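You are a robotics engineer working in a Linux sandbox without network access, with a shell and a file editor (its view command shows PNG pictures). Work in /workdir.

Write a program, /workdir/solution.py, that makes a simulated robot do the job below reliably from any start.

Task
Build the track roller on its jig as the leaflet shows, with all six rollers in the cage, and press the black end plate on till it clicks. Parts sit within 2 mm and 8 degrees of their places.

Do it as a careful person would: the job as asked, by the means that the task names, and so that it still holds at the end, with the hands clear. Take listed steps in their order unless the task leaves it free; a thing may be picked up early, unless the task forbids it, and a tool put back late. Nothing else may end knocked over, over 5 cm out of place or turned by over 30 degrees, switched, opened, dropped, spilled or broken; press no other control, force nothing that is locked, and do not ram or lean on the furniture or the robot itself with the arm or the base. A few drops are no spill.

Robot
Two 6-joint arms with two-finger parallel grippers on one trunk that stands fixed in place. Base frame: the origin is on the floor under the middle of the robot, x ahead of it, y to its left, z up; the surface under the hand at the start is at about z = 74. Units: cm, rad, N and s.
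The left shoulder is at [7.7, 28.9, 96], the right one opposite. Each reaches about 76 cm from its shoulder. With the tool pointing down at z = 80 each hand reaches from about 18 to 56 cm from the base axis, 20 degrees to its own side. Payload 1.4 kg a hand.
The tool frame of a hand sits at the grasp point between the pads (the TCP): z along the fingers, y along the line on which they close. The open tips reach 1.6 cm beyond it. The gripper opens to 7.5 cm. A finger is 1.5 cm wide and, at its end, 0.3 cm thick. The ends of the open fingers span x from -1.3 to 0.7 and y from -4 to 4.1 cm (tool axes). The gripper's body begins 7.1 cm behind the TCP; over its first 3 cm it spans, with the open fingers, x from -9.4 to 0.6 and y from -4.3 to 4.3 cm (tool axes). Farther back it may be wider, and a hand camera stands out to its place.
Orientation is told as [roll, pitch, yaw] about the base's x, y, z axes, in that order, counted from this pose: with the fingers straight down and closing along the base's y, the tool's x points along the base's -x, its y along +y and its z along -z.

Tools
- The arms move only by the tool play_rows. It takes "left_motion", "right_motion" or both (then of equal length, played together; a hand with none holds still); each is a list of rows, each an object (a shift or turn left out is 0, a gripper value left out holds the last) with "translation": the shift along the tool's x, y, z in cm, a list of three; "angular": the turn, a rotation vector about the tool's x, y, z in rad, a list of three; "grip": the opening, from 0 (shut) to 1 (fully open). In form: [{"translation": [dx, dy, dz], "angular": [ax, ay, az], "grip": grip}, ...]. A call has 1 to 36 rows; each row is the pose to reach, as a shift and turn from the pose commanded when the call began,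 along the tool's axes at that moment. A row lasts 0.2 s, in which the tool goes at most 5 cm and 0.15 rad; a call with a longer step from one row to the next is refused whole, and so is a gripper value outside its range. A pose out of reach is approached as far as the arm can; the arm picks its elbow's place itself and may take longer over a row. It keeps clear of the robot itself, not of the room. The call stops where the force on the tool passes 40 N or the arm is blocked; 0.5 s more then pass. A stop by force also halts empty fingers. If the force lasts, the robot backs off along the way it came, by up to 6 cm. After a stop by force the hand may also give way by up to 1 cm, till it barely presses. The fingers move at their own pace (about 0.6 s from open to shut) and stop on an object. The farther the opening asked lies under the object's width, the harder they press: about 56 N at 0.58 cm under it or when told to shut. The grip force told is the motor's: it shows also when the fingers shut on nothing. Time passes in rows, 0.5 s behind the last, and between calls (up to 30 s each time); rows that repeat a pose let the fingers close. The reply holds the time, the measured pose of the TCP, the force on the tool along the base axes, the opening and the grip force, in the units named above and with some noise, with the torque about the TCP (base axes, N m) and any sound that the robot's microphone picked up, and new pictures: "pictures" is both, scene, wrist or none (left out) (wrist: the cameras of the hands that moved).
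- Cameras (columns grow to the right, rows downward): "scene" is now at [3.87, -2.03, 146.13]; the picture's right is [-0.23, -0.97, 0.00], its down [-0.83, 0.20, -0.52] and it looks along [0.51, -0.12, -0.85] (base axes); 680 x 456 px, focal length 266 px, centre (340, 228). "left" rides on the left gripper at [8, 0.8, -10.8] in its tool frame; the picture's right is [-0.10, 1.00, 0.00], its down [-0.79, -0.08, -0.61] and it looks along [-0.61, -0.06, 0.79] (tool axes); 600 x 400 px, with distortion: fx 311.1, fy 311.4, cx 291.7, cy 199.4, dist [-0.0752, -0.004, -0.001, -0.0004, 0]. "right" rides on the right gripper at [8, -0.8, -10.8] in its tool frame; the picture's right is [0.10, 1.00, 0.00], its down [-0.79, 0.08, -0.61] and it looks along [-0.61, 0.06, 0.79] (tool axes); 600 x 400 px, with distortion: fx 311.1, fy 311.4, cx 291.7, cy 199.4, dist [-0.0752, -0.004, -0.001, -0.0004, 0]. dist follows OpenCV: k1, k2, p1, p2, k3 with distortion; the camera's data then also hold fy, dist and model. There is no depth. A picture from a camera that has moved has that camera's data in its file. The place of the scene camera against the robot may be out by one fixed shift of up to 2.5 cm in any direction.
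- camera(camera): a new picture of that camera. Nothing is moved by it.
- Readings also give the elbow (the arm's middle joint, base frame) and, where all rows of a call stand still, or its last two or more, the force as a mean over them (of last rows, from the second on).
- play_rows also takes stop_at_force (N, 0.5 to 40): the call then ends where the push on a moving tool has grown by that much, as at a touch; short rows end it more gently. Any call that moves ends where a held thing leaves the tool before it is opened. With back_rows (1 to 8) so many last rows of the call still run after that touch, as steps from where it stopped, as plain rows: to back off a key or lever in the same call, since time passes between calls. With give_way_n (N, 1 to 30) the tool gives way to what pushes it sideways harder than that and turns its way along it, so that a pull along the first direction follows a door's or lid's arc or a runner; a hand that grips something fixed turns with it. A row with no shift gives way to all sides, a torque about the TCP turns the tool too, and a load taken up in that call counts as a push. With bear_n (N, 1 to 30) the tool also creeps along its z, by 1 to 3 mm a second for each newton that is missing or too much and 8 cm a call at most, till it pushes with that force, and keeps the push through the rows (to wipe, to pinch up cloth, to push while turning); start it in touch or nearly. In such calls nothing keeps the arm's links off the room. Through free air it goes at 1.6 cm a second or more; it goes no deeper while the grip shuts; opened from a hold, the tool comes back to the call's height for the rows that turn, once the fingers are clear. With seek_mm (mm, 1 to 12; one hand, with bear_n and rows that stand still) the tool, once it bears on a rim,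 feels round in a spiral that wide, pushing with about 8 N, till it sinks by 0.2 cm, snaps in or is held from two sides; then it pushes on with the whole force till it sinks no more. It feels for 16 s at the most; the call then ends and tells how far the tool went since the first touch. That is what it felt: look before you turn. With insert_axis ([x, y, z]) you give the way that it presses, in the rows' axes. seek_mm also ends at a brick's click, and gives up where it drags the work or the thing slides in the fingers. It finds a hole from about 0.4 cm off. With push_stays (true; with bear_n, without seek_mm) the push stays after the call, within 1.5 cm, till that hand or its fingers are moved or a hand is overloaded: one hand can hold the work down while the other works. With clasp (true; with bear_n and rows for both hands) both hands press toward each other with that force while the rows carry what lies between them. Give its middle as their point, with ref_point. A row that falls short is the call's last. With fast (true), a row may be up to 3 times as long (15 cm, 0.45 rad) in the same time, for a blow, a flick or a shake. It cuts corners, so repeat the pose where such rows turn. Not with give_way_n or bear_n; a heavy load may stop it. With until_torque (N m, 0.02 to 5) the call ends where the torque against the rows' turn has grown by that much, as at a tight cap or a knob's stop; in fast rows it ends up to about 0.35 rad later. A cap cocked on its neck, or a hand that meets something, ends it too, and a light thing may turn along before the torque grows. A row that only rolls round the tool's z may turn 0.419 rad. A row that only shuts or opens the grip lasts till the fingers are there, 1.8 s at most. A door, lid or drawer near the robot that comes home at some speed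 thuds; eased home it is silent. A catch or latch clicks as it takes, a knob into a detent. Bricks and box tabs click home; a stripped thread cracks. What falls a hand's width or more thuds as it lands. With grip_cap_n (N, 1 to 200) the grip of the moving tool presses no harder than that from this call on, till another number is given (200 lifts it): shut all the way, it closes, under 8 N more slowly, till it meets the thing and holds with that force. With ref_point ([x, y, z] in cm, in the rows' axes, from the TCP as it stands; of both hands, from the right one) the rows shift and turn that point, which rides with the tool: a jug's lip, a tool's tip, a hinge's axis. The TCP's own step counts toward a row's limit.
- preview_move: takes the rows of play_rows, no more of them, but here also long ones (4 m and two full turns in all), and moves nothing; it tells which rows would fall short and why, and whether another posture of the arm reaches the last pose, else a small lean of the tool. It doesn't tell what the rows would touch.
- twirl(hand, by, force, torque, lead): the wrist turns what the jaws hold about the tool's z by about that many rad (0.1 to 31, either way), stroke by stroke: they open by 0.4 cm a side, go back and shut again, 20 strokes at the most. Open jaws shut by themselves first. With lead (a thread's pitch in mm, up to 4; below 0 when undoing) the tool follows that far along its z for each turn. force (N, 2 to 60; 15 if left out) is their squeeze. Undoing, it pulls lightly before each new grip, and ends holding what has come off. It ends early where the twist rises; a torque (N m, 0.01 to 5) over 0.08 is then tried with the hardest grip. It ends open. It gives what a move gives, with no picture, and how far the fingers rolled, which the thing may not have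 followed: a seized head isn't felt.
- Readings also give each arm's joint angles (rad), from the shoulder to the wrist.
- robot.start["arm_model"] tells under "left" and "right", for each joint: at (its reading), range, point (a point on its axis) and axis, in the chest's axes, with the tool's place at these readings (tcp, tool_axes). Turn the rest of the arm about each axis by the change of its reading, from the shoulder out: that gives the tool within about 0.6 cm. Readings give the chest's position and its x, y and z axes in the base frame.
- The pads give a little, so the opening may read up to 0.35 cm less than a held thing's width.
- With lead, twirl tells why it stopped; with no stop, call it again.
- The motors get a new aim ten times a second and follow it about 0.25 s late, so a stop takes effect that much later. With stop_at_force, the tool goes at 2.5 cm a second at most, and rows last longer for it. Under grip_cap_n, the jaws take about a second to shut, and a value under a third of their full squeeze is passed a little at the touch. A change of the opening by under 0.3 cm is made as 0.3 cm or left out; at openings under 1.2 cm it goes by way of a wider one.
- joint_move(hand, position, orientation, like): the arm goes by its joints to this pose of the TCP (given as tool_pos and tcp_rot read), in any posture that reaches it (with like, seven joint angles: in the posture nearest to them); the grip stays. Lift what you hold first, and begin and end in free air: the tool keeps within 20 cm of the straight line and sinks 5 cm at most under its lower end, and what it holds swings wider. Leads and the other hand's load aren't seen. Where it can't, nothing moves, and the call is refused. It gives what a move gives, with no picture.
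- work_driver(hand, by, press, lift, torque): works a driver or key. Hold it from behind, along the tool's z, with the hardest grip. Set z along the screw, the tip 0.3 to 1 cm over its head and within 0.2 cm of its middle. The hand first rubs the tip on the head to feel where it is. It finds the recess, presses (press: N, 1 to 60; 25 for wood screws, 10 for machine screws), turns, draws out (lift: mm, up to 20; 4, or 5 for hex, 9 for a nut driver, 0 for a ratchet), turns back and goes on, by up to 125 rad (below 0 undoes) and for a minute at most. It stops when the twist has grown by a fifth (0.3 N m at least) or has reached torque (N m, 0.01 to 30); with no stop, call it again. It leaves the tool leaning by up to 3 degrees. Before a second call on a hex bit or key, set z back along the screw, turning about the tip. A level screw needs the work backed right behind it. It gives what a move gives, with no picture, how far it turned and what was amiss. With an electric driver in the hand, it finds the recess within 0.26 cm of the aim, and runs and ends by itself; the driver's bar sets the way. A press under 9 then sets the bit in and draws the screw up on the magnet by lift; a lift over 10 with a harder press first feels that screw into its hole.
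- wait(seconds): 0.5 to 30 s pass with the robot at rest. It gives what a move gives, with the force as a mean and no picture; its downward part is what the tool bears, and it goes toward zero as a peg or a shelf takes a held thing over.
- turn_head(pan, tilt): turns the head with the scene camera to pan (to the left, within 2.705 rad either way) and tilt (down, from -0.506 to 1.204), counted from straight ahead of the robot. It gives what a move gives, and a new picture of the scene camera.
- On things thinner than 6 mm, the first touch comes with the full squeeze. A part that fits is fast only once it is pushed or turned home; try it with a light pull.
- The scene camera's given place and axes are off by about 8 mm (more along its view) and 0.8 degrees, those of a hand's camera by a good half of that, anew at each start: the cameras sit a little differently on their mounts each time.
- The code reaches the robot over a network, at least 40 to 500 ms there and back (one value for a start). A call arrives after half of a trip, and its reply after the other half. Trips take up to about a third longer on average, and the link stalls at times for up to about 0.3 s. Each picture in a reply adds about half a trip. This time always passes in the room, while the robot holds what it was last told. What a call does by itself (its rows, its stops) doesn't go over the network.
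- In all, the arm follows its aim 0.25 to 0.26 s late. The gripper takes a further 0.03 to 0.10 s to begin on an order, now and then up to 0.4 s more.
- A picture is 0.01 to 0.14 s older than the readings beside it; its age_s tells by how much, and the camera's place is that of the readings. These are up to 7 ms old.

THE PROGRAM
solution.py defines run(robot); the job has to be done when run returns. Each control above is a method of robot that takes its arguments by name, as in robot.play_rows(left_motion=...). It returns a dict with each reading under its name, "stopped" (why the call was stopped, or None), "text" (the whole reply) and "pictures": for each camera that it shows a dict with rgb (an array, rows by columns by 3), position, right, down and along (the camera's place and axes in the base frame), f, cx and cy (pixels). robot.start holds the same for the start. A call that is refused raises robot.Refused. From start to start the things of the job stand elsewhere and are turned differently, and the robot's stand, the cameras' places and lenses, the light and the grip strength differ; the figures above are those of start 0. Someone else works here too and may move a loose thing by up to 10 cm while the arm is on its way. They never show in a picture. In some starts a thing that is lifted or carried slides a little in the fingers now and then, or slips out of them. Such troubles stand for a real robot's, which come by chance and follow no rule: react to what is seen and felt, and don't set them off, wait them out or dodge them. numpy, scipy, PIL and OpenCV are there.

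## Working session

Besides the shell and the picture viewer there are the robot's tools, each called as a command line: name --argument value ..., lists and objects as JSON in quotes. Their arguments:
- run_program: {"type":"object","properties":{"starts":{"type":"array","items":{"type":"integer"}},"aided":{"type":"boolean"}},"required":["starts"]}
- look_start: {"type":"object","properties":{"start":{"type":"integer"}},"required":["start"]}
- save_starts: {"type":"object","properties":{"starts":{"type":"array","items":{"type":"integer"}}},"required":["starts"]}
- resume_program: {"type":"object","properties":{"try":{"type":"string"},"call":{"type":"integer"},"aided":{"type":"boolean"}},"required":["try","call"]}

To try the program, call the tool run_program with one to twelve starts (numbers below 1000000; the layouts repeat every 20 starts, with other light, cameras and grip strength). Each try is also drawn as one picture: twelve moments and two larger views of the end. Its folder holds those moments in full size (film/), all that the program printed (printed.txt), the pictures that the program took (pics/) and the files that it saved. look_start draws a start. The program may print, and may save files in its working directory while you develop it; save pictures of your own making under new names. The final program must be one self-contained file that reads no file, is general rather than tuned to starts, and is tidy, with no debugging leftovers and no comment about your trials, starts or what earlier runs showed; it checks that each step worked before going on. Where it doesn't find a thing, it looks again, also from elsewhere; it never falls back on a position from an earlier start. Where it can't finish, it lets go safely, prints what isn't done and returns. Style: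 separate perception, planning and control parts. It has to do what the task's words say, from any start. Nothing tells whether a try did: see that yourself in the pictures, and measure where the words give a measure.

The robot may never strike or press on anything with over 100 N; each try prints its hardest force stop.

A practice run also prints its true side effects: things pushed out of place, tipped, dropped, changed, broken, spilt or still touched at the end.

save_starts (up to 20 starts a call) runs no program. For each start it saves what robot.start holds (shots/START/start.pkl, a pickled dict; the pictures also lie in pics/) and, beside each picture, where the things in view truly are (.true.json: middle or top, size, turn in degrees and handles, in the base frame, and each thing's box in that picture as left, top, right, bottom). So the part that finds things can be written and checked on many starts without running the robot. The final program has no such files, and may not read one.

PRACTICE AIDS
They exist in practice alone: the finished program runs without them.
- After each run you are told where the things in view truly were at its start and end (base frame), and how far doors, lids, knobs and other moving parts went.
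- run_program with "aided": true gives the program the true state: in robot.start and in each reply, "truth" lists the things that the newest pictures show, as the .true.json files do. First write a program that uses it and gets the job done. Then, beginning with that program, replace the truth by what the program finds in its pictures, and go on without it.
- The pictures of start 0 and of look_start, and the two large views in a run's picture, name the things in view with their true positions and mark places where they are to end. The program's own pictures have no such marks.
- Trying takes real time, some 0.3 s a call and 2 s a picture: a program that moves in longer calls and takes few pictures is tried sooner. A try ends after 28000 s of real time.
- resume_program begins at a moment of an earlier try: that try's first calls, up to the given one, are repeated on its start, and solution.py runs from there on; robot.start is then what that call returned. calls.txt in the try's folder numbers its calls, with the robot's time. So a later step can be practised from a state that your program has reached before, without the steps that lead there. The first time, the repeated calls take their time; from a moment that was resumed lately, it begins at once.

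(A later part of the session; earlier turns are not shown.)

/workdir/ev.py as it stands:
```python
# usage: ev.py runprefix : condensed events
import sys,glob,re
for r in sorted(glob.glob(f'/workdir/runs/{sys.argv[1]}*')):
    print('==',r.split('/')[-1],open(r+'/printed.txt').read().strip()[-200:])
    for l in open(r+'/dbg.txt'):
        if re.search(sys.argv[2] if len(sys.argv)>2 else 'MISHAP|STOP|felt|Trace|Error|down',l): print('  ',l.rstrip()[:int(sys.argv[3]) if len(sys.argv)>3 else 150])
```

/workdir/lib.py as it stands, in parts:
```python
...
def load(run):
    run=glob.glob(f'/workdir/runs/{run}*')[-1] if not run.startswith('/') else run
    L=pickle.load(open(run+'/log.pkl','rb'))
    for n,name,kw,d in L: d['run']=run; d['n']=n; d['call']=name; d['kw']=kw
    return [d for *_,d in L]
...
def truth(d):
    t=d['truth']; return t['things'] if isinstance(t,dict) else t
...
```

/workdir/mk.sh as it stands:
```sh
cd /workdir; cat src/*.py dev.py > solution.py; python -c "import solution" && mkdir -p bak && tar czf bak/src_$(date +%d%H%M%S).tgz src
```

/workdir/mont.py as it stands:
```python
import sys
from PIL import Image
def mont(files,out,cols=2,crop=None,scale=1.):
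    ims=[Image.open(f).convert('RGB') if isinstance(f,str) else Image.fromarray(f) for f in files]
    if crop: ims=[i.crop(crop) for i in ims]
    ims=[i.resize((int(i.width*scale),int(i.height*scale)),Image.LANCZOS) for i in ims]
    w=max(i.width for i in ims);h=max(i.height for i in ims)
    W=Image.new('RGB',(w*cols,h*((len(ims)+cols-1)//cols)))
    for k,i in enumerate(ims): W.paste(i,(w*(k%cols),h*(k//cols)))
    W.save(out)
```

View /workdir/a.png

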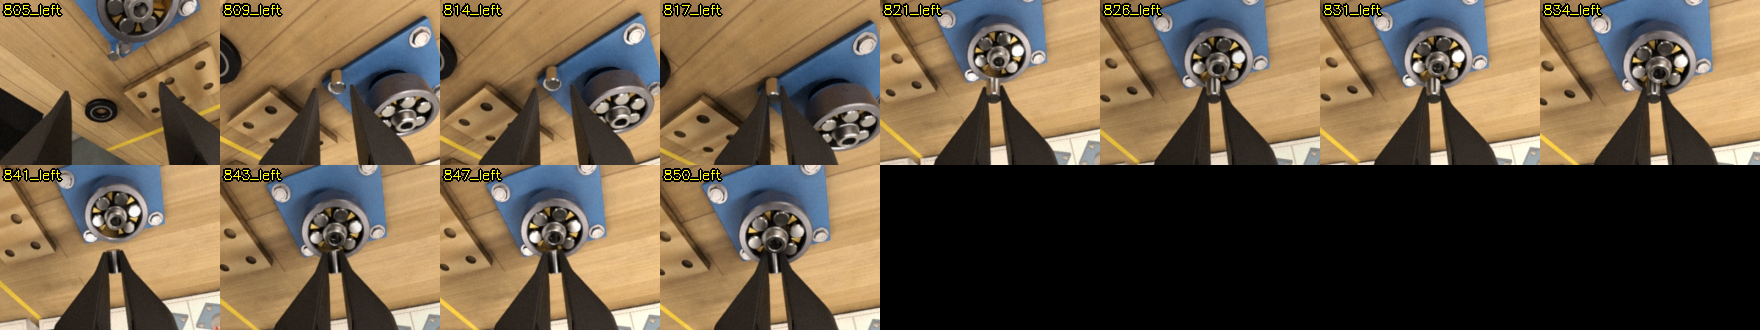

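```bash
cd /workdir && python wrapfmt.py; sh mk.sh
```

```text
(no output)
```

run_program --starts '[1310,1330,1307,1311,1319,1312,1302,1303,1308,1313,1314,1318]' --aided true

```text
start 1310: the program ran to its end; ended at 1350 s after 472 calls; force stops 0; side effects: none; picture: runs/038_start1310/film.png
truly, at the start (base frame, cm): flanged inner race middle [56.7, 12.2, 75.8], turned 175.0 degrees; brass cage middle [30.5, 23.9, 74.9], turned -51.0 degrees; steel tyre middle [49.8, 21.0, 75.2], turned -103.0 degrees; bearing roller middle [26.3, 10.5, 75.0], turned -31.0 degrees; bearing roller middle [41.9, 27.3, 75.0], turned 70.0 degrees; bearing roller middle [46.5, 9.8, 75.8], turned 39.0 degrees; bearing roller middle [39.3, 5.2, 75.8], turned 36.0 degrees; bearing roller middle [35.1, 5.7, 75.0], turned 13.0 degrees; bearing roller middle [37.2, -18.0, 75.0], turned 86.0 degrees; black end plate middle [31.1, -2.8, 74.4], turned -139.0 degrees; roller block middle [42.3, -5.0, 74.6], turned -90.0 degrees; green hose plug middle [33.9, 43.9, 74.7], turned -180.0 degrees; blue hose plug middle [42.9, 41.4, 74.7], turned -180.0 degrees; green steel type middle [44.9, -20.3, 77.0], turned -90.0 degrees; red steel type middle [44.9, -24.7, 77.0], turned 0.0 degrees; purple steel type middle [49.7, -20.3, 77.0], turned -90.0 degrees
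truly, at the end (base frame, cm): flanged inner race middle [43.8, 8.5, 77.8], turned 165.0 degrees; steel tyre middle [43.8, 8.5, 77.7], turned -73.0 degrees; black end plate middle [43.8, 8.5, 79.3], turned -170.0 degrees; green hose plug middle [33.9, 43.9, 74.7], turned -180.0 degrees; red hose plug middle [38.4, 56.9, 74.7], turned -180.0 degrees; blue steel type middle [44.9, -51.3, 77.0], turned 0.0 degrees; blue hose plug middle [42.9, 41.4, 74.7], turned -180.0 degrees; orange steel type middle [44.9, -55.7, 77.0], turned -90.0 degrees; type block middle [47.3, -53.5, 75.1], turned -90.0 degrees; yellow steel type middle [49.7, -51.3, 77.0], turned -90.0 degrees; yellow hose plug middle [47.4, 54.9, 74.7], turned -180.0 degrees; red steel type middle [44.9, -24.7, 77.0], turned 0.0 degrees; brass wedge middle [55.8, -43.0, 77.2], turned -90.0 degrees; green steel type middle [44.9, -20.3, 77.0], turned -90.0 degrees
The track roller is built.

start 1330: the program ran to its end; ended at 1935 s after 611 calls; force stops 0; side effects: none; picture: runs/038_start1330/film.png
truly, at the start (base frame, cm): flanged inner race middle [56.7, 12.2, 75.8], turned 175.0 degrees; brass cage middle [30.5, 23.9, 74.9], turned -51.0 degrees; steel tyre middle [49.8, 21.0, 75.2], turned -103.0 degrees; bearing roller middle [26.3, 10.5, 75.0], turned -31.0 degrees; bearing roller middle [41.9, 27.3, 75.0], turned 70.0 degrees; bearing roller middle [46.5, 9.8, 75.8], turned 39.0 degrees; bearing roller middle [39.3, 5.2, 75.8], turned 36.0 degrees; bearing roller middle [35.1, 5.7, 75.0], turned 13.0 degrees; bearing roller middle [37.2, -18.0, 75.0], turned 86.0 degrees; black end plate middle [31.1, -2.8, 74.4], turned -139.0 degrees; roller block middle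 [42.3, -5.0, 74.6], turned -90.0 degrees; green steel type middle [44.9, -20.3, 77.0], turned -90.0 degrees; red steel type middle [44.9, -24.7, 77.0], turned 0.0 degrees; purple steel type middle [49.7, -20.3, 77.0], turned -90.0 degrees; type block middle [47.3, -22.5, 75.1], turned -90.0 degrees; blue hose plug middle [42.9, 41.4, 74.7], turned -180.0 degrees
truly, at the end (base frame, cm): flanged inner race middle [35.0, 14.6, 75.6], turned -122.0 degrees; brass cage middle [30.5, 23.9, 74.9], turned -51.0 degrees; steel tyre middle [49.8, 21.0, 75.2], turned -103.0 degrees; bearing roller middle [26.3, 10.5, 75.0], turned -31.0 degrees; bearing roller middle [41.9, 27.3, 75.0], turned 70.0 degrees; bearing roller middle [31.6, 14.2, 75.0], turned -28.0 degrees; bearing roller middle [40.2, 20.4, 75.0], turned 56.0 degrees; bearing roller middle [35.1, 5.7, 75.0], turned 13.0 degrees; black end plate middle [31.1, -2.8, 74.4], turned -139.0 degrees; green hose plug middle [33.9, 43.9, 74.7], turned -180.0 degrees; red hose plug middle [38.4, 56.9, 74.7], turned -180.0 degrees; blue steel type middle [44.9, -51.3, 77.0], turned 0.0 degrees; blue hose plug middle [42.9, 41.4, 74.7], turned -180.0 degrees; orange steel type middle [44.9, -55.7, 77.0], turned -90.0 degrees; type block middle [47.3, -53.5, 75.1], turned -90.0 degrees; yellow hose plug middle [47.4, 54.9, 74.7], turned -180.0 degrees
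Not done: no inner race is to be found; not fitted: 1 x inner race, 1 x cage, 1 x tyre, 6 x roller, 1 x end plate.

start 1307: the program ran to its end; ended at 1285 s after 490 calls; force stops 0; side effects: none; picture: runs/038_start1307/film.png
truly, at the start (base frame, cm): flanged inner race middle [30.6, 2.8, 75.8], turned -67.0 degrees; brass cage middle [32.7, 14.1, 74.9], turned -91.0 degrees; steel tyre middle [44.4, 26.6, 75.2], turned -64.0 degrees; bearing roller middle [37.6, 6.3, 75.8], turned -151.0 degrees; bearing roller middle [42.0, 2.2, 75.8], turned -124.0 degrees; bearing roller middle [23.6, 12.9, 75.0], turned -15.0 degrees; bearing roller middle [48.9, -17.1, 75.0], turned 110.0 degrees; bearing roller middle [44.1, 8.3, 75.0], turned 52.0 degrees; bearing roller middle [52.5, -0.2, 75.0], turned 156.0 degrees; black end plate middle [50.1, -7.3, 74.4], turned -58.0 degrees; roller block middle [37.3, -10.0, 74.6], turned -90.0 degrees; green steel type middle [39.9, -25.3, 77.0], turned -90.0 degrees; purple steel type middle [44.7, -25.3, 77.0], turned -90.0 degrees; red steel type middle [39.9, -29.7, 77.0], turned 0.0 degrees; type block middle [42.3, -27.5, 75.1], turned -90.0 degrees; white steel type middle [44.7, -29.7, 77.0], turned -180.0 degrees
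truly, at the end (base frame, cm): flanged inner race middle [38.8, 3.5, 77.8], turned -97.0 degrees; steel tyre middle [38.9, 3.6, 77.7], turned -74.0 degrees; bearing roller middle [38.8, 1.8, 77.8], turned 120.0 degrees; bearing roller middle [40.2, 4.5, 77.8], turned -135.0 degrees; bearing roller middle [37.3, 4.3, 77.8], turned 166.0 degrees; bearing roller middle [40.3, 2.7, 77.8], turned 22.0 degrees; black end plate middle [38.8, 3.5, 79.3], turned -39.0 degrees; green hose plug middle [28.9, 38.9, 74.7], turned -180.0 degrees; red hose plug middle [33.4, 51.9, 74.7], turned -180.0 degrees; blue steel type middle [39.9, -56.3, 77.0], turned 0.0 degrees; orange steel type middle [39.9, -60.7, 77.0], turned -90.0 degrees; blue hose plug middle [37.9, 36.4, 74.7], turned -180.0 degrees; red steel type middle [39.9, -29.7, 77.0], turned 0.0 degrees; yellow steel type middle [44.7, -56.3, 77.0], turned -90.0 degrees; yellow hose plug middle [42.4, 49.9, 74.7], turned -180.0 degrees; type block middle [42.3, -58.5, 75.1], turned -90.0 degrees
The track roller is built.

start 1311: the program ran to its end; ended at 1600 s after 513 calls; force stops 0; side effects: none; picture: runs/038_start1311/film.png
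truly, at the start (base frame, cm): flanged inner race middle [39.7, 21.0, 75.8], turned -175.0 degrees; brass cage middle [57.7, 30.2, 74.9], turned 154.0 degrees; steel tyre middle [48.7, 26.1, 75.2], turned 170.0 degrees; bearing roller middle [35.6, 6.7, 75.0], turned 14.0 degrees; bearing roller middle [44.2, 5.4, 75.8], turned -28.0 degrees; bearing roller middle [58.5, 18.0, 75.0], turned -153.0 degrees; bearing roller middle [34.1, 10.2, 75.0], turned -95.0 degrees; bearing roller middle [51.2, 15.7, 75.0], turned 144.0 degrees; bearing roller middle [52.9, 8.7, 75.0], turned -52.0 degrees; black end plate middle [53.6, 1.9, 74.4], turned 160.0 degrees; roller block middle [42.3, -5.0, 74.6], turned -90.0 degrees; green hose plug middle [33.9, 43.9, 74.7], turned -180.0 degrees; blue hose plug middle [42.9, 41.4, 74.7], turned -180.0 degrees; green steel type middle [44.9, -20.3, 77.0], turned -90.0 degrees; red steel type middle [44.9, -24.7, 77.0], turned 0.0 degrees; purple steel type middle [49.7, -20.3, 77.0], turned -90.0 degrees
truly, at the end (base frame, cm): flanged inner race middle [43.8, 8.5, 77.8], turned 166.0 degrees; steel tyre middle [43.8, 8.5, 77.7], turned 141.0 degrees; black end plate middle [43.8, 8.5, 79.3], turned 149.0 degrees; green hose plug middle [33.9, 43.9, 74.7], turned -180.0 degrees; red hose plug middle [38.4, 56.9, 74.7], turned -180.0 degrees; blue steel type middle [44.9, -51.3, 77.0], turned 0.0 degrees; orange steel type middle [44.9, -55.7, 77.0], turned -90.0 degrees; blue hose plug middle [42.9, 41.4, 74.7], turned -180.0 degrees; type block middle [47.3, -53.5, 75.1], turned -90.0 degrees; yellow steel type middle [49.7, -51.3, 77.0], turned -90.0 degrees; yellow hose plug middle [47.4, 54.9, 74.7], turned -180.0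 degrees; red steel type middle [44.9, -24.7, 77.0], turned 0.0 degrees
The track roller is built.

start 1319: the program ran to its end; ended at 1321 s after 491 calls; force stops 0; side effects: none; picture: runs/038_start1319/film.png
truly, at the start (base frame, cm): flanged inner race middle [45.8, 3.8, 75.8], turned 175.0 degrees; brass cage middle [38.8, 26.2, 74.9], turned 38.0 degrees; steel tyre middle [47.0, 15.5, 75.2], turned -109.0 degrees; bearing roller middle [34.9, -24.8, 75.0], turned -79.0 degrees; bearing roller middle [30.4, -22.8, 75.0], turned 147.0 degrees; bearing roller middle [36.6, 1.2, 75.8], turned 172.0 degrees; bearing roller middle [42.1, 9.2, 75.0], turned -37.0 degrees; bearing roller middle [27.7, 3.6, 75.0], turned 37.0 degrees; bearing roller middle [23.7, -0.7, 75.0], turned -164.0 degrees; black end plate middle [44.2, -8.7, 74.4], turned -18.0 degrees; roller block middle [32.3, -15.0, 74.6], turned -90.0 degrees; green steel type middle [34.9, -30.3, 77.0], turned -90.0 degrees; purple steel type middle [39.7, -30.3, 77.0], turned -90.0 degrees; red steel type middle [34.9, -34.7, 77.0], turned 0.0 degrees; type block middle [37.3, -32.5, 75.1], turned -90.0 degrees; white steel type middle [39.7, -34.7, 77.0], turned -180.0 degrees
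truly, at the end (base frame, cm): flanged inner race middle [33.8, -1.5, 77.8], turned 164.0 degrees; brass cage middle [33.8, -1.5, 77.4], turned 90.0 degrees; steel tyre middle [33.8, -1.6, 77.7], turned -108.0 degrees; bearing roller middle [35.3, -0.7, 77.8], turned 33.0 degrees; bearing roller middle [33.9, -3.2, 77.8], turned -6.0 degrees; bearing roller middle [32.4, -2.4, 77.8], turned -83.0 degrees; bearing roller middle [33.8, 0.2, 77.8], turned -164.0 degrees; black end plate middle [33.8, -1.5, 79.3], turned 2.0 degrees; red hose plug middle [28.4, 46.9, 74.7], turned -180.0 degrees; red steel type middle [34.9, -34.7, 77.0], turned 0.0 degrees; green hose plug middle [23.9, 33.9, 74.7], turned -180.0 degrees; blue steel type middle [34.9, -61.3, 77.0], turned 0.0 degrees; green steel type middle [34.9, -30.3, 77.0], turned -90.0 degrees; yellow hose plug middle [37.4, 44.9, 74.7], turned -180.0 degrees; white steel type middle [39.7, -34.7, 77.0], turned -180.0 degrees; orange steel type middle [34.9, -65.7, 77.0], turned -90.0 degrees
The track roller is built.

start 1312: the program ran to its end; ended at 1359 s after 466 calls; force stops 0; side effects: none; picture: runs/038_start1312/film.png
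truly, at the start (base frame, cm): flanged inner race middle [23.1, 27.4, 75.8], turned 24.0 degrees; brass cage middle [33.5, 21.0, 74.9], turned 107.0 degrees; steel tyre middle [33.4, 32.8, 75.2], turned 135.0 degrees; bearing roller middle [23.1, 18.5, 75.0], turned -96.0 degrees; bearing roller middle [38.7, 19.8, 75.0], turned 130.0 degrees; bearing roller middle [42.8, 9.7, 75.0], turned 101.0 degrees; bearing roller middle [41.2, 1.6, 75.0], turned 1.0 degrees; bearing roller middle [35.6, 11.8, 75.8], turned 55.0 degrees; bearing roller middle [46.3, -0.3, 75.0], turned -100.0 degrees; black end plate middle [18.7, -2.0, 74.4], turned -68.0 degrees; roller block middle [32.3, -5.0, 74.6], turned -90.0 degrees; blue hose plug middle [32.9, 41.4, 74.7], turned -180.0 degrees; green hose plug middle [23.9, 43.9, 74.7], turned -180.0 degrees; green steel type middle [34.9, -20.3, 77.0], turned -90.0 degrees; purple steel type middle [39.7, -20.3, 77.0], turned -90.0 degrees; red steel type middle [34.9, -24.7, 77.0], turned 0.0 degrees
truly, at the end (base frame, cm): flanged inner race middle [33.8, 8.5, 77.8], turned -96.0 degrees; steel tyre middle [33.8, 8.5, 77.7], turned 147.0 degrees; black end plate middle [33.8, 8.5, 79.3], turned 172.0 degrees; green hose plug middle [23.9, 43.9, 74.7], turned -180.0 degrees; blue steel type middle [34.9, -51.3, 77.0], turned 0.0 degrees; red hose plug middle [28.4, 56.9, 74.7], turned -180.0 degrees; orange steel type middle [34.9, -55.7, 77.0], turned -90.0 degrees; blue hose plug middle [32.9, 41.4, 74.7], turned -180.0 degrees; yellow steel type middle [39.7, -51.3, 77.0], turned -90.0 degrees; type block middle [37.3, -53.5, 75.1], turned -90.0 degrees; yellow hose plug middle [37.4, 54.9, 74.7], turned -180.0 degrees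; brass wedge middle [45.8, -43.0, 77.2], turned -90.0 degrees; red steel type middle [34.9, -24.7, 77.0], turned 0.0 degrees; wedge block middle [45.8, -43.0, 75.2], turned -90.0 degrees; white steel type middle [39.7, -24.7, 77.0], turned -180.0 degrees; green steel type middle [34.9, -20.3, 77.0], turned -90.0 degrees
The track roller is built.

start 1302: the program ran to its end; ended at 1236 s after 456 calls; force stops 0; side effects: none; picture: runs/038_start1302/film.png
truly, at the start (base frame, cm): flanged inner race middle [23.1, -4.2, 75.8], turned 9.0 degrees; brass cage middle [27.1, 9.2, 74.9], turned 0.0 degrees; steel tyre middle [43.6, 14.6, 75.2], turned -7.0 degrees; bearing roller middle [50.3, 5.2, 75.0], turned -9.0 degrees; bearing roller middle [46.6, -4.8, 75.0], turned 47.0 degrees; bearing roller middle [45.8, -12.5, 75.0], turned 32.0 degrees; bearing roller middle [38.8, 5.5, 74.6], turned -12.0 degrees; bearing roller middle [40.2, -20.5, 75.0], turned 65.0 degrees; bearing roller middle [44.1, -23.7, 75.0], turned 18.0 degrees; black end plate middle [44.7, 1.2, 74.4], turned -108.0 degrees; roller block middle [32.3, -15.0, 74.6], turned -90.0 degrees; green steel type middle [34.9, -30.3, 77.0], turned -90.0 degrees; purple steel type middle [39.7, -30.3, 77.0], turned -90.0 degrees; red steel type middle [34.9, -34.7, 77.0], turned 0.0 degrees; blue hose plug middle [32.9, 31.4, 74.7], turned -180.0 degrees; type block middle [37.3, -32.5, 75.1], turned -90.0 degrees
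truly, at the end (base frame, cm): flanged inner race middle [33.8, -1.5, 77.8], turned 58.0 degrees; steel tyre middle [33.8, -1.5, 77.7], turned 16.0 degrees; black end plate middle [33.8, -1.5, 79.3], turned -118.0 degrees; red hose plug middle [28.4, 46.9, 74.7], turned -180.0 degrees; green hose plug middle [23.9, 33.9, 74.7], turned -180.0 degrees; red steel type middle [34.9, -34.7, 77.0], turned 0.0 degrees; blue steel type middle [34.9, -61.3, 77.0], turned 0.0 degrees; yellow hose plug middle [37.4, 44.9, 74.7], turned -180.0 degrees; green steel type middle [34.9, -30.3, 77.0], turned -90.0 degrees; white steel type middle [39.7, -34.7, 77.0], turned -180.0 degrees; orange steel type middle [34.9, -65.7, 77.0], turned -90.0 degrees; yellow steel type middle [39.7, -61.3, 77.0], turned -90.0 degrees; blue hose plug middle [32.9, 31.4, 74.7], turned -180.0 degrees; type block middle [37.3, -32.5, 75.1], turned -90.0 degrees; type block middle [37.3, -63.5, 75.1], turned -90.0 degrees; purple steel type middle [39.7, -30.3, 77.0], turned -90.0 degrees
The track roller is built.

start 1303: the program ran to its end; ended at 1548 s after 571 calls; force stops 0; side effects: none; picture: runs/038_start1303/film.png
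truly, at the start (base frame, cm): flanged inner race middle [33.6, 6.6, 75.8], turned -96.0 degrees; brass cage middle [18.5, 1.7, 74.9], turned 23.0 degrees; steel tyre middle [38.4, 19.1, 75.2], turned 153.0 degrees; bearing roller middle [44.1, 11.5, 75.0], turned -61.0 degrees; bearing roller middle [28.4, -12.7, 74.6], turned 80.0 degrees; bearing roller middle [26.7, 1.7, 75.0], turned 40.0 degrees; bearing roller middle [29.2, 18.7, 75.0], turned -102.0 degrees; bearing roller middle [25.8, -16.9, 75.0], turned -141.0 degrees; bearing roller middle [37.5, 12.4, 75.0], turned -9.0 degrees; black end plate middle [23.1, 10.8, 74.4], turned 65.0 degrees; roller block middle [36.7, -12.9, 74.6], turned -79.0 degrees; blue hose plug middle [32.9, 31.4, 74.7], turned -180.0 degrees; green hose plug middle [23.9, 33.9, 74.7], turned -180.0 degrees; green steel type middle [34.9, -30.3, 77.0], turned -90.0 degrees; purple steel type middle [39.7, -30.3, 77.0], turned -90.0 degrees; yellow hose plug middle [37.4, 44.9, 74.7], turned -180.0 degrees
truly, at the end (base frame, cm): flanged inner race middle [33.8, -1.5, 77.8], turned -66.0 degrees; steel tyre middle [33.9, -1.4, 77.7], turned 155.0 degrees; bearing roller middle [32.4, -0.6, 77.8], turned 40.0 degrees; black end plate middle [33.8, -1.5, 79.3], turned 19.0 degrees; red hose plug middle [28.4, 46.9, 74.7], turned -180.0 degrees; green hose plug middle [23.9, 33.9, 74.7], turned -180.0 degrees; red steel type middle [34.9, -34.7, 77.0], turned 0.0 degrees; blue steel type middle [34.9, -61.3, 77.0], turned 0.0 degrees; yellow hose plug middle [37.4, 44.9, 74.7], turned -180.0 degrees; green steel type middle [34.9, -30.3, 77.0], turned -90.0 degrees; orange steel type middle [34.9, -65.7, 77.0], turned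 -90.0 degrees; white steel type middle [39.7, -34.7, 77.0], turned -180.0 degrees; yellow steel type middle [39.7, -61.3, 77.0], turned -90.0 degrees; blue hose plug middle [32.9, 31.4, 74.7], turned -180.0 degrees; type block middle [37.3, -32.5, 75.1], turned -90.0 degrees; type block middle [37.3, -63.5, 75.1], turned -90.0 degrees
The track roller is built.

start 1308: the program ran to its end; ended at 1374 s after 518 calls; force stops 0; side effects: none; picture: runs/038_start1308/film.png
truly, at the start (base frame, cm): flanged inner race middle [46.5, 6.4, 75.8], turned 95.0 degrees; brass cage middle [26.0, -10.4, 74.9], turned 97.0 degrees; steel tyre middle [39.4, 17.4, 75.2], turned 73.0 degrees; bearing roller middle [35.9, -13.4, 74.6], turned -180.0 degrees; bearing roller middle [21.6, -3.5, 75.0], turned 96.0 degrees; bearing roller middle [49.5, -7.6, 75.0], turned 97.0 degrees; bearing roller middle [25.8, -3.8, 75.0], turned -120.0 degrees; bearing roller middle [45.8, -23.9, 75.0], turned 104.0 degrees; bearing roller middle [56.2, -11.5, 75.0], turned -179.0 degrees; black end plate middle [25.1, -23.2, 74.4], turned -53.0 degrees; red steel type middle [39.9, -39.7, 77.0], turned 0.0 degrees; green steel type middle [39.9, -35.3, 77.0], turned -90.0 degrees; white steel type middle [44.7, -39.7, 77.0], turned -180.0 degrees; type block middle [42.3, -37.5, 75.1], turned -90.0 degrees; purple steel type middle [44.7, -35.3, 77.0], turned -90.0 degrees; green hose plug middle [28.9, 28.9, 74.7], turned -180.0 degrees
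truly, at the end (base frame, cm): flanged inner race middle [38.8, -6.5, 77.8], turned 75.0 degrees; brass cage middle [38.8, -6.5, 77.4], turned 150.0 degrees; steel tyre middle [38.8, -6.5, 77.7], turned 44.0 degrees; bearing roller middle [40.3, -7.4, 77.8], turned 12.0 degrees; bearing roller middle [37.4, -7.4, 77.8], turned -46.0 degrees; bearing roller middle [38.9, -4.8, 77.8], turned -129.0 degrees; bearing roller middle [38.8, -8.2, 77.8], turned 36.0 degrees; black end plate middle [38.8, -6.5, 79.3], turned -93.0 degrees; red hose plug middle [33.4, 41.9, 74.7], turned -180.0 degrees; red steel type middle [39.9, -39.7, 77.0], turned 0.0 degrees; green hose plug middle [28.9, 28.9, 74.7], turned -180.0 degrees; green steel type middle [39.9, -35.3, 77.0], turned -90.0 degrees; yellow hose plug middle [42.4, 39.9, 74.7], turned -180.0 degrees; white steel type middle [44.7, -39.7, 77.0], turned -180.0 degrees; type block middle [42.3, -37.5, 75.1], turned -90.0 degrees; blue steel type middle [39.9, -66.3, 77.0], turned 0.0 degrees
The track roller is built.

start 1313: the program ran to its end; ended at 1205 s after 434 calls; force stops 0; side effects: none; picture: runs/038_start1313/film.png
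truly, at the start (base frame, cm): flanged inner race middle [20.7, -12.2, 75.8], turned 69.0 degrees; brass cage middle [43.7, 21.0, 74.9], turned 18.0 degrees; steel tyre middle [41.3, 30.7, 75.2], turned 60.0 degrees; bearing roller middle [47.4, 12.2, 75.0], turned 94.0 degrees; bearing roller middle [48.9, -12.8, 75.0], turned 150.0 degrees; bearing roller middle [26.2, 4.8, 75.0], turned -75.0 degrees; bearing roller middle [33.8, 21.9, 75.0], turned -161.0 degrees; bearing roller middle [29.2, 16.5, 75.0], turned 178.0 degrees; bearing roller middle [40.1, 8.4, 74.6], turned 89.0 degrees; black end plate middle [45.0, -5.4, 74.4], turned -149.0 degrees; roller block middle [32.3, -5.0, 74.6], turned -90.0 degrees; blue hose plug middle [32.9, 41.4, 74.7], turned -180.0 degrees; green steel type middle [34.9, -20.3, 77.0], turned -90.0 degrees; green hose plug middle [23.9, 43.9, 74.7], turned -180.0 degrees; purple steel type middle [39.7, -20.3, 77.0], turned -90.0 degrees; red steel type middle [34.9, -24.7, 77.0], turned 0.0 degrees
truly, at the end (base frame, cm): flanged inner race middle [33.8, 8.5, 77.8], turned -81.0 degrees; brass cage middle [33.9, 8.5, 77.4], turned -30.0 degrees; steel tyre middle [33.9, 8.5, 77.7], turned 40.0 degrees; bearing roller middle [33.8, 10.2, 77.8], turned -86.0 degrees; bearing roller middle [32.4, 9.3, 77.8], turned -172.0 degrees; bearing roller middle [33.9, 6.8, 77.8], turned -76.0 degrees; bearing roller middle [32.4, 7.7, 77.8], turned 19.0 degrees; bearing roller middle [35.3, 9.4, 77.8], turned -72.0 degrees; bearing roller middle [35.4, 7.7, 77.8], turned 118.0 degrees; black end plate middle [33.8, 8.5, 79.3], turned -119.0 degrees; green hose plug middle [23.9, 43.9, 74.7], turned -180.0 degrees; blue steel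 type middle [34.9, -51.3, 77.0], turned 0.0 degrees; orange steel type middle [34.9, -55.7, 77.0], turned -90.0 degrees; red hose plug middle [28.4, 56.9, 74.7], turned -180.0 degrees; blue hose plug middle [32.9, 41.4, 74.7], turned -180.0 degrees; yellow steel type middle [39.7, -51.3, 77.0], turned -90.0 degrees
The track roller is built.

start 1314: the program ran to its end; ended at 1971 s after 682 calls; force stops 0; side effects: none; picture: runs/038_start1314/film.png
truly, at the start (base frame, cm): flanged inner race middle [37.8, 1.2, 75.8], turned 70.0 degrees; brass cage middle [48.9, 23.3, 74.9], turned -5.0 degrees; steel tyre middle [62.4, 4.3, 75.2], turned -165.0 degrees; bearing roller middle [32.3, -5.1, 75.0], turned 101.0 degrees; bearing roller middle [36.7, -12.1, 75.0], turned 63.0 degrees; bearing roller middle [46.2, -19.0, 75.0], turned 104.0 degrees; bearing roller middle [48.9, -3.7, 74.6], turned 179.0 degrees; bearing roller middle [55.8, 6.9, 75.0], turned -15.0 degrees; bearing roller middle [54.0, 15.8, 75.0], turned 26.0 degrees; black end plate middle [63.3, -7.1, 74.4], turned -46.0 degrees; roller block middle [47.3, -10.0, 74.6], turned -90.0 degrees; green steel type middle [49.9, -25.3, 77.0], turned -90.0 degrees; red steel type middle [49.9, -29.7, 77.0], turned 0.0 degrees; purple steel type middle [54.7, -25.3, 77.0], turned -90.0 degrees; type block middle [52.3, -27.5, 75.1], turned -90.0 degrees; green hose plug middle [38.9, 38.9, 74.7], turned -180.0 degrees
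truly, at the end (base frame, cm): flanged inner race middle [48.8, 3.5, 77.8], turned 81.0 degrees; steel tyre middle [48.8, 3.6, 77.7], turned -175.0 degrees; black end plate middle [48.8, 3.5, 79.3], turned -26.0 degrees; green hose plug middle [38.9, 38.9, 74.7], turned -180.0 degrees; red hose plug middle [43.4, 51.9, 74.7], turned -180.0 degrees; blue hose plug middle [47.9, 36.4, 74.7], turned -180.0 degrees; blue steel type middle [49.9, -56.3, 77.0], turned 0.0 degrees; orange steel type middle [49.9, -60.7, 77.0], turned -90.0 degrees; yellow hose plug middle [52.4, 49.9, 74.7], turned -180.0 degrees; red steel type middle [49.9, -29.7, 77.0], turned 0.0 degrees; type block middle [52.3, -58.5, 75.1], turned -90.0 degrees; yellow steel type middle [54.7, -56.3, 77.0], turned -90.0 degrees
The track roller is built.

start 1318: the program ran to its end; ended at 1926 s after 657 calls; force stops 0; side effects: none; picture: runs/038_start1318/film.png
truly, at the start (base frame, cm): flanged inner race middle [29.3, 15.2, 75.8], turned -143.0 degrees; brass cage middle [47.6, -13.2, 74.9], turned -177.0 degrees; steel tyre middle [53.3, 7.5, 75.2], turned -68.0 degrees; bearing roller middle [31.9, 1.8, 75.0], turned 25.0 degrees; bearing roller middle [24.3, -16.5, 75.0], turned 168.0 degrees; bearing roller middle [31.4, -13.1, 75.0], turned 141.0 degrees; bearing roller middle [48.6, -3.0, 75.0], turned -90.0 degrees; bearing roller middle [31.2, -28.0, 75.0], turned 69.0 degrees; bearing roller middle [30.7, -6.4, 75.0], turned 14.0 degrees; black end plate middle [53.3, -21.4, 74.4], turned 168.0 degrees; roller block middle [37.3, -20.0, 74.6], turned -90.0 degrees; green steel type middle [39.9, -35.3, 77.0], turned -90.0 degrees; green hose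 plug middle [28.9, 28.9, 74.7], turned -180.0 degrees; blue hose plug middle [37.9, 26.4, 74.7], turned -180.0 degrees; purple steel type middle [44.7, -35.3, 77.0], turned -90.0 degrees; red steel type middle [39.9, -39.7, 77.0], turned 0.0 degrees
truly, at the end (base frame, cm): flanged inner race middle [38.8, -6.5, 77.8], turned 126.0 degrees; brass cage middle [38.8, -6.5, 77.4], turned -150.0 degrees; steel tyre middle [38.8, -6.5, 77.7], turned -88.0 degrees; bearing roller middle [38.8, -4.8, 77.8], turned -25.0 degrees; bearing roller middle [38.9, -8.1, 77.8], turned 9.0 degrees; bearing roller middle [37.3, -7.3, 77.8], turned 60.0 degrees; bearing roller middle [37.4, -5.6, 77.8], turned 140.0 degrees; bearing roller middle [40.2, -5.6, 77.8], turned 20.0 degrees; bearing roller middle [40.3, -7.3, 77.8], turned -24.0 degrees; black end plate middle [38.8, -6.5, 79.3], turned 114.0 degrees; red hose plug middle [33.4, 41.9, 74.7], turned -180.0 degrees; green hose plug middle [28.9, 28.9, 74.7], turned -180.0 degrees; red steel type middle [39.9, -39.7, 77.0], turned 0.0 degrees; green steel type middle [39.9, -35.3, 77.0], turned -90.0 degrees; yellow hose plug middle [42.4, 39.9, 74.7], turned -180.0 degrees; white steel type middle [44.7, -39.7, 77.0], turned -180.0 degrees
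The track roller is built.
```

```bash
cd /workdir; python ev.py 038 'MISHAP|STOP|TURN|RESCUE|SHOVE|Trace|Error' 110; grep -v " jig \| gap \| work \| turned " runs/038_start1330/dbg.txt | awk '$1>=120' | cut -c1-130 | head -60; python - <<'E'
from lib import *
L=load('038*1330'); prev=None
for d in L:
    if d['pictures'] and d.get('truth'):
        r=[t for t in truth(d) if t['name']=='flanged inner race']
        if r and (prev is None or np.abs(np.array(r[0]['centre'])-prev).max()>0.3): prev=np.array(r[0]['centre']); print(d['n'],r[0]['centre'],r[0]['tilt'],r[0]['yaw'])
E
```

```text
== 038_start1302 The track roller is built.
== 038_start1303 The track roller is built.
== 038_start1307 The track roller is built.
== 038_start1308 The track roller is built.
== 038_start1310 The track roller is built.
== 038_start1311 The track roller is built.
== 038_start1312 The track roller is built.
== 038_start1313 The track roller is built.
== 038_start1314 The track roller is built.
   358 STOPPED stopped in row 6 (right hand): the held thing left the tool; the commanded pose is now the measure
   358 MISHAP the roller left the fingers
   412 MISHAP the fingers missed the roller
== 038_start1318 The track roller is built.
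   197 STOPPED stopped in row 17 (left hand): the held thing left the tool; the commanded pose is now the measure
   197 MISHAP the roller left the fingers
   415 STOPPED stopped in row 7 (right hand): the held thing left the tool; the commanded pose is now the measure
   415 MISHAP the roller left the fingers
== 038_start1319 The track roller is built.
== 038_start1330 Not done: no inner race is to be found; not fitted: 1 x inner race, 1 x cage, 1 x tyre, 6 x roller, 1 x end plate.
   125 STOPPED stopped in row 9 (left hand): the held thing left the tool; the commanded pose is now the measured
   125 MISHAP the inner race left the fingers
   181 RESCUE inner race left shut 5.10 [0.7 -0.4 1.1]
   207 STOPPED stopped in row 4 (left hand): the held thing left the tool; the commanded pose is now the measured
   207 MISHAP the inner race left the fingers
120 locate inner race 0.81 0.91 [0.3 0.3 0.0]
120   off [0.9 -0.6 1.2]
122   shut 2.00 [-0.6 0.0 -2.3]
123 load 0.78 0.80 [-0.5 0.1 0.1 -0.1 0.1 -0.0] 0.25
125 STOPPED stopped in row 9 (left hand): the held thing left the tool; the commanded pose is now the measured one
125 MISHAP the inner race left the fingers
156 rummage inner race 0.43 [6.2 1.4 2.2] 12.13
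172 rummage inner race 0.42 [6.1 1.4 2.3] 11.14
181 RESCUE inner race left shut 5.10 [0.7 -0.4 1.1]
186   unload 1.15 [26.5 -12.8 76.8]
193 recognise inner race [26.5 -12.8 74.0] 1.00 [[1.00 [-0.2 0.0 0.0]]]
193 locate inner race 0.77 1.00 [1.5 0.2 0.0]
193 TAKE inner race [26.5 -12.8 74.0] left 1.30 [250.0 15.0] [300.0 15.0]
197 locate inner race 0.52 0.91 [1.8 0.1 0.0]
197   off [1.2 -2.0 2.8]
201 locate inner race 0.54 0.91 [0.4 -0.4 0.0]
201   off [0.3 0.5 -0.6]
203   shut 2.02 [0.1 0.3 -1.3]
204 load 0.55 0.77 [0.0 0.1 0.1 0.0 -0.0 -0.0] 0.25
207 STOPPED stopped in row 4 (left hand): the held thing left the tool; the commanded pose is now the measured one
207 MISHAP the inner race left the fingers
238 rummage inner race 0.11 [0.0 0.1 2.5] 0.18
243 recognise inner race [44.4 7.3 74.8] 1.00 []
243 rummage inner race 0.07 [5.4 11.0 3.1] 52.04
260 rummage inner race 0.09 [6.2 12.1 3.0] 22.21
260 rummage inner race 0.02 [-8.4 5.7 2.8] 13.74
264 recognise inner race [20.3 -14.8 74.0] 0.89 [[0.43 [-1.2 1.0 0.0]]]
264 locate inner race 0.15 1.00 [1.9 7.4 0.0]
268 recognise inner race [18.1 -5.8 74.0] 0.79 [[0.43 [0.2 -1.0 0.0]]]
268 locate inner race 0.10 0.88 [-3.0 -7.5 -0.0]
272 recognise inner race [18.3 -11.2 74.0] 0.75 [[0.58 [-0.2 -1.8 0.0]]]
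272 locate inner race 0.11 0.81 [-5.6 2.3 0.0]
276 recognise inner race [18.7 4.8 74.0] 0.84 [[0.89 [-0.4 1.8 0.0]]]
276 locate inner race 0.15 1.00 [0.3 -4.4 -0.0]
282 recognise inner race [18.3 7.4 74.0] 0.92 [[0.86 [0.0 1.4 0.0]]]
282 locate inner race 0.15 1.00 [1.1 7.1 0.0]
286 recognise inner race [18.3 10.6 74.0] 0.89 [[0.72 [0.0 0.8 0.0]]]
286 locate inner race 0.11 0.85 [-4.5 -6.9 -0.0]
290 recognise inner race [18.3 13.8 74.0] 0.89 [[0.80 [0.0 0.0 0.0]]]
290 locate inner race 0.13 0.91 [-2.1 -6.8 -0.0]
294 recognise inner race [18.1 -1.4 74.0] 0.86 [[0.44 [0.2 1.8 0.0]]]
294 locate inner race 0.16 0.82 [-6.6 4.5 -0.0]
302 recognise inner race [20.9 -17.0 74.0] 0.84 []
306 recognise inner race [18.3 16.6 74.0] 0.83 [[0.77 [0.0 1.4 0.0]]]
306 locate inner race 0.13 1.00 [1.5 -7.1 0.0]
310 recognise inner race [18.3 19.6 74.0] 0.82 [[0.77 [0.0 0.6 0.0]]]
310 locate inner race 0.17 0.88 [-2.9 3.8 0.0]
314 recognise inner race [17.3 -12.6 74.0] 0.81 []
323 recognise inner race [20.8 0.6 74.0] 0.79 []
327 recognise inner race [18.2 2.8 74.0] 0.99 [[0.57 [0.0 1.8 0.0]]]
327 locate inner race 0.16 0.80 [-7.5 -1.2 0.0]
331 recognise inner race [18.3 29.6 74.0] 0.78 [[0.68 [0.0 -1.8 0.0]]]
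331 locate inner race 0.16 1.00 [-0.1 -0.5 0.0]
335 recognise inner race [18.1 25.6 74.0] 0.95 [[0.72 [0.2 -0.6 0.0]]]
335 locate inner race 0.15 0.94 [0.2 -0.5 0.0]
343 recognise inner race [18.1 -18.4 74.0] 0.85 [[0.76 [0.2 -1.0 0.0]]]
343 locate inner race 0.15 0.81 [-6.3 6.3 -0.0]
348 recognise inner race [18.3 -2.4 74.0] 0.93 []
353 recognise inner race [21.1 -6.2 74.0] 0.72 []
357 recognise inner race [18.0 10.4 74.0] 0.90 [[0.41 [0.2 0.6 0.0]]]
0 [56.7, 12.2, 75.8] 0 175.0
130 [49.9, 9.9, 76.4] 13 154.0
187 [25.9, -11.2, 76.5] 3 74.0
193 [25.9, -11.3, 75.8] 0 74.0
212 [35.0, 14.6, 75.6] 119 -122.0
```

```bash
cd /workdir; ls; wc -l src/*.py; ls bak | tail -5
```

```text
H.pkl
S.pkl
S17.pkl
a.png
al.pkl
b.png
bak
base.py
c.png
cal.pkl
chk.py
dev.py
dev_data.py
dev_drop.py
dev_ghost.py
dev_roll.py
dev_turn.py
e1.py
e2.py
e3.py
e4.py
e5.py
ed.py
ev.py
final.sh
insp.pkl
iv.pkl
lay.py
ld.pkl
lib.py
mk.sh
mont.py
old
pics
replay.py
rl.pkl
runs
shots
show.py
six.py
solution.py
src
st305.pkl
start0
strip.py
t1.py
t10.py
t11.py
t12.py
t13.py
t14.py
t15.py
t16.py
t17.py
t18.py
t19.py
t2.py
t20.py
t21.py
t22.py
t23.py
t24.py
t25.py
t26.py
t27.py
t28.py
t29.py
t3.py
t30.py
t31.py
t32.py
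t33.py
t34.py
t35.py
t36.py
t37.py
t38.py
t39.py
t4.py
t40.py
t41.py
t42.py
t43.py
t44.py
t45.py
t46.py
t47.py
t48.py
t49.py
t5.py
t50.py
t51.py
t52.py
t53.py
t54.py
t55.py
t56.py
t57.py
t58.py
t59.py
t6.py
t60.py
t61.py
t62.py
t63.py
t7.py
t8.py
t9.py
tol.py
vis.py
wrapfmt.py
x1.py
x2.py
x3.py
   204 src/a_geometry.py
   297 src/b_view.py
   205 src/c_jig.py
   193 src/d_parts.py
   352 src/e1_survey.py
   188 src/e2_close.py
   162 src/e3_astray.py
   393 src/f_plan.py
   209 src/g_arm.py
   710 src/h_job.py
  2913 total
src_24212043.tgz
src_24221148.tgz
src_24221918.tgz
src_24225850.tgz
src_24231452.tgz
```

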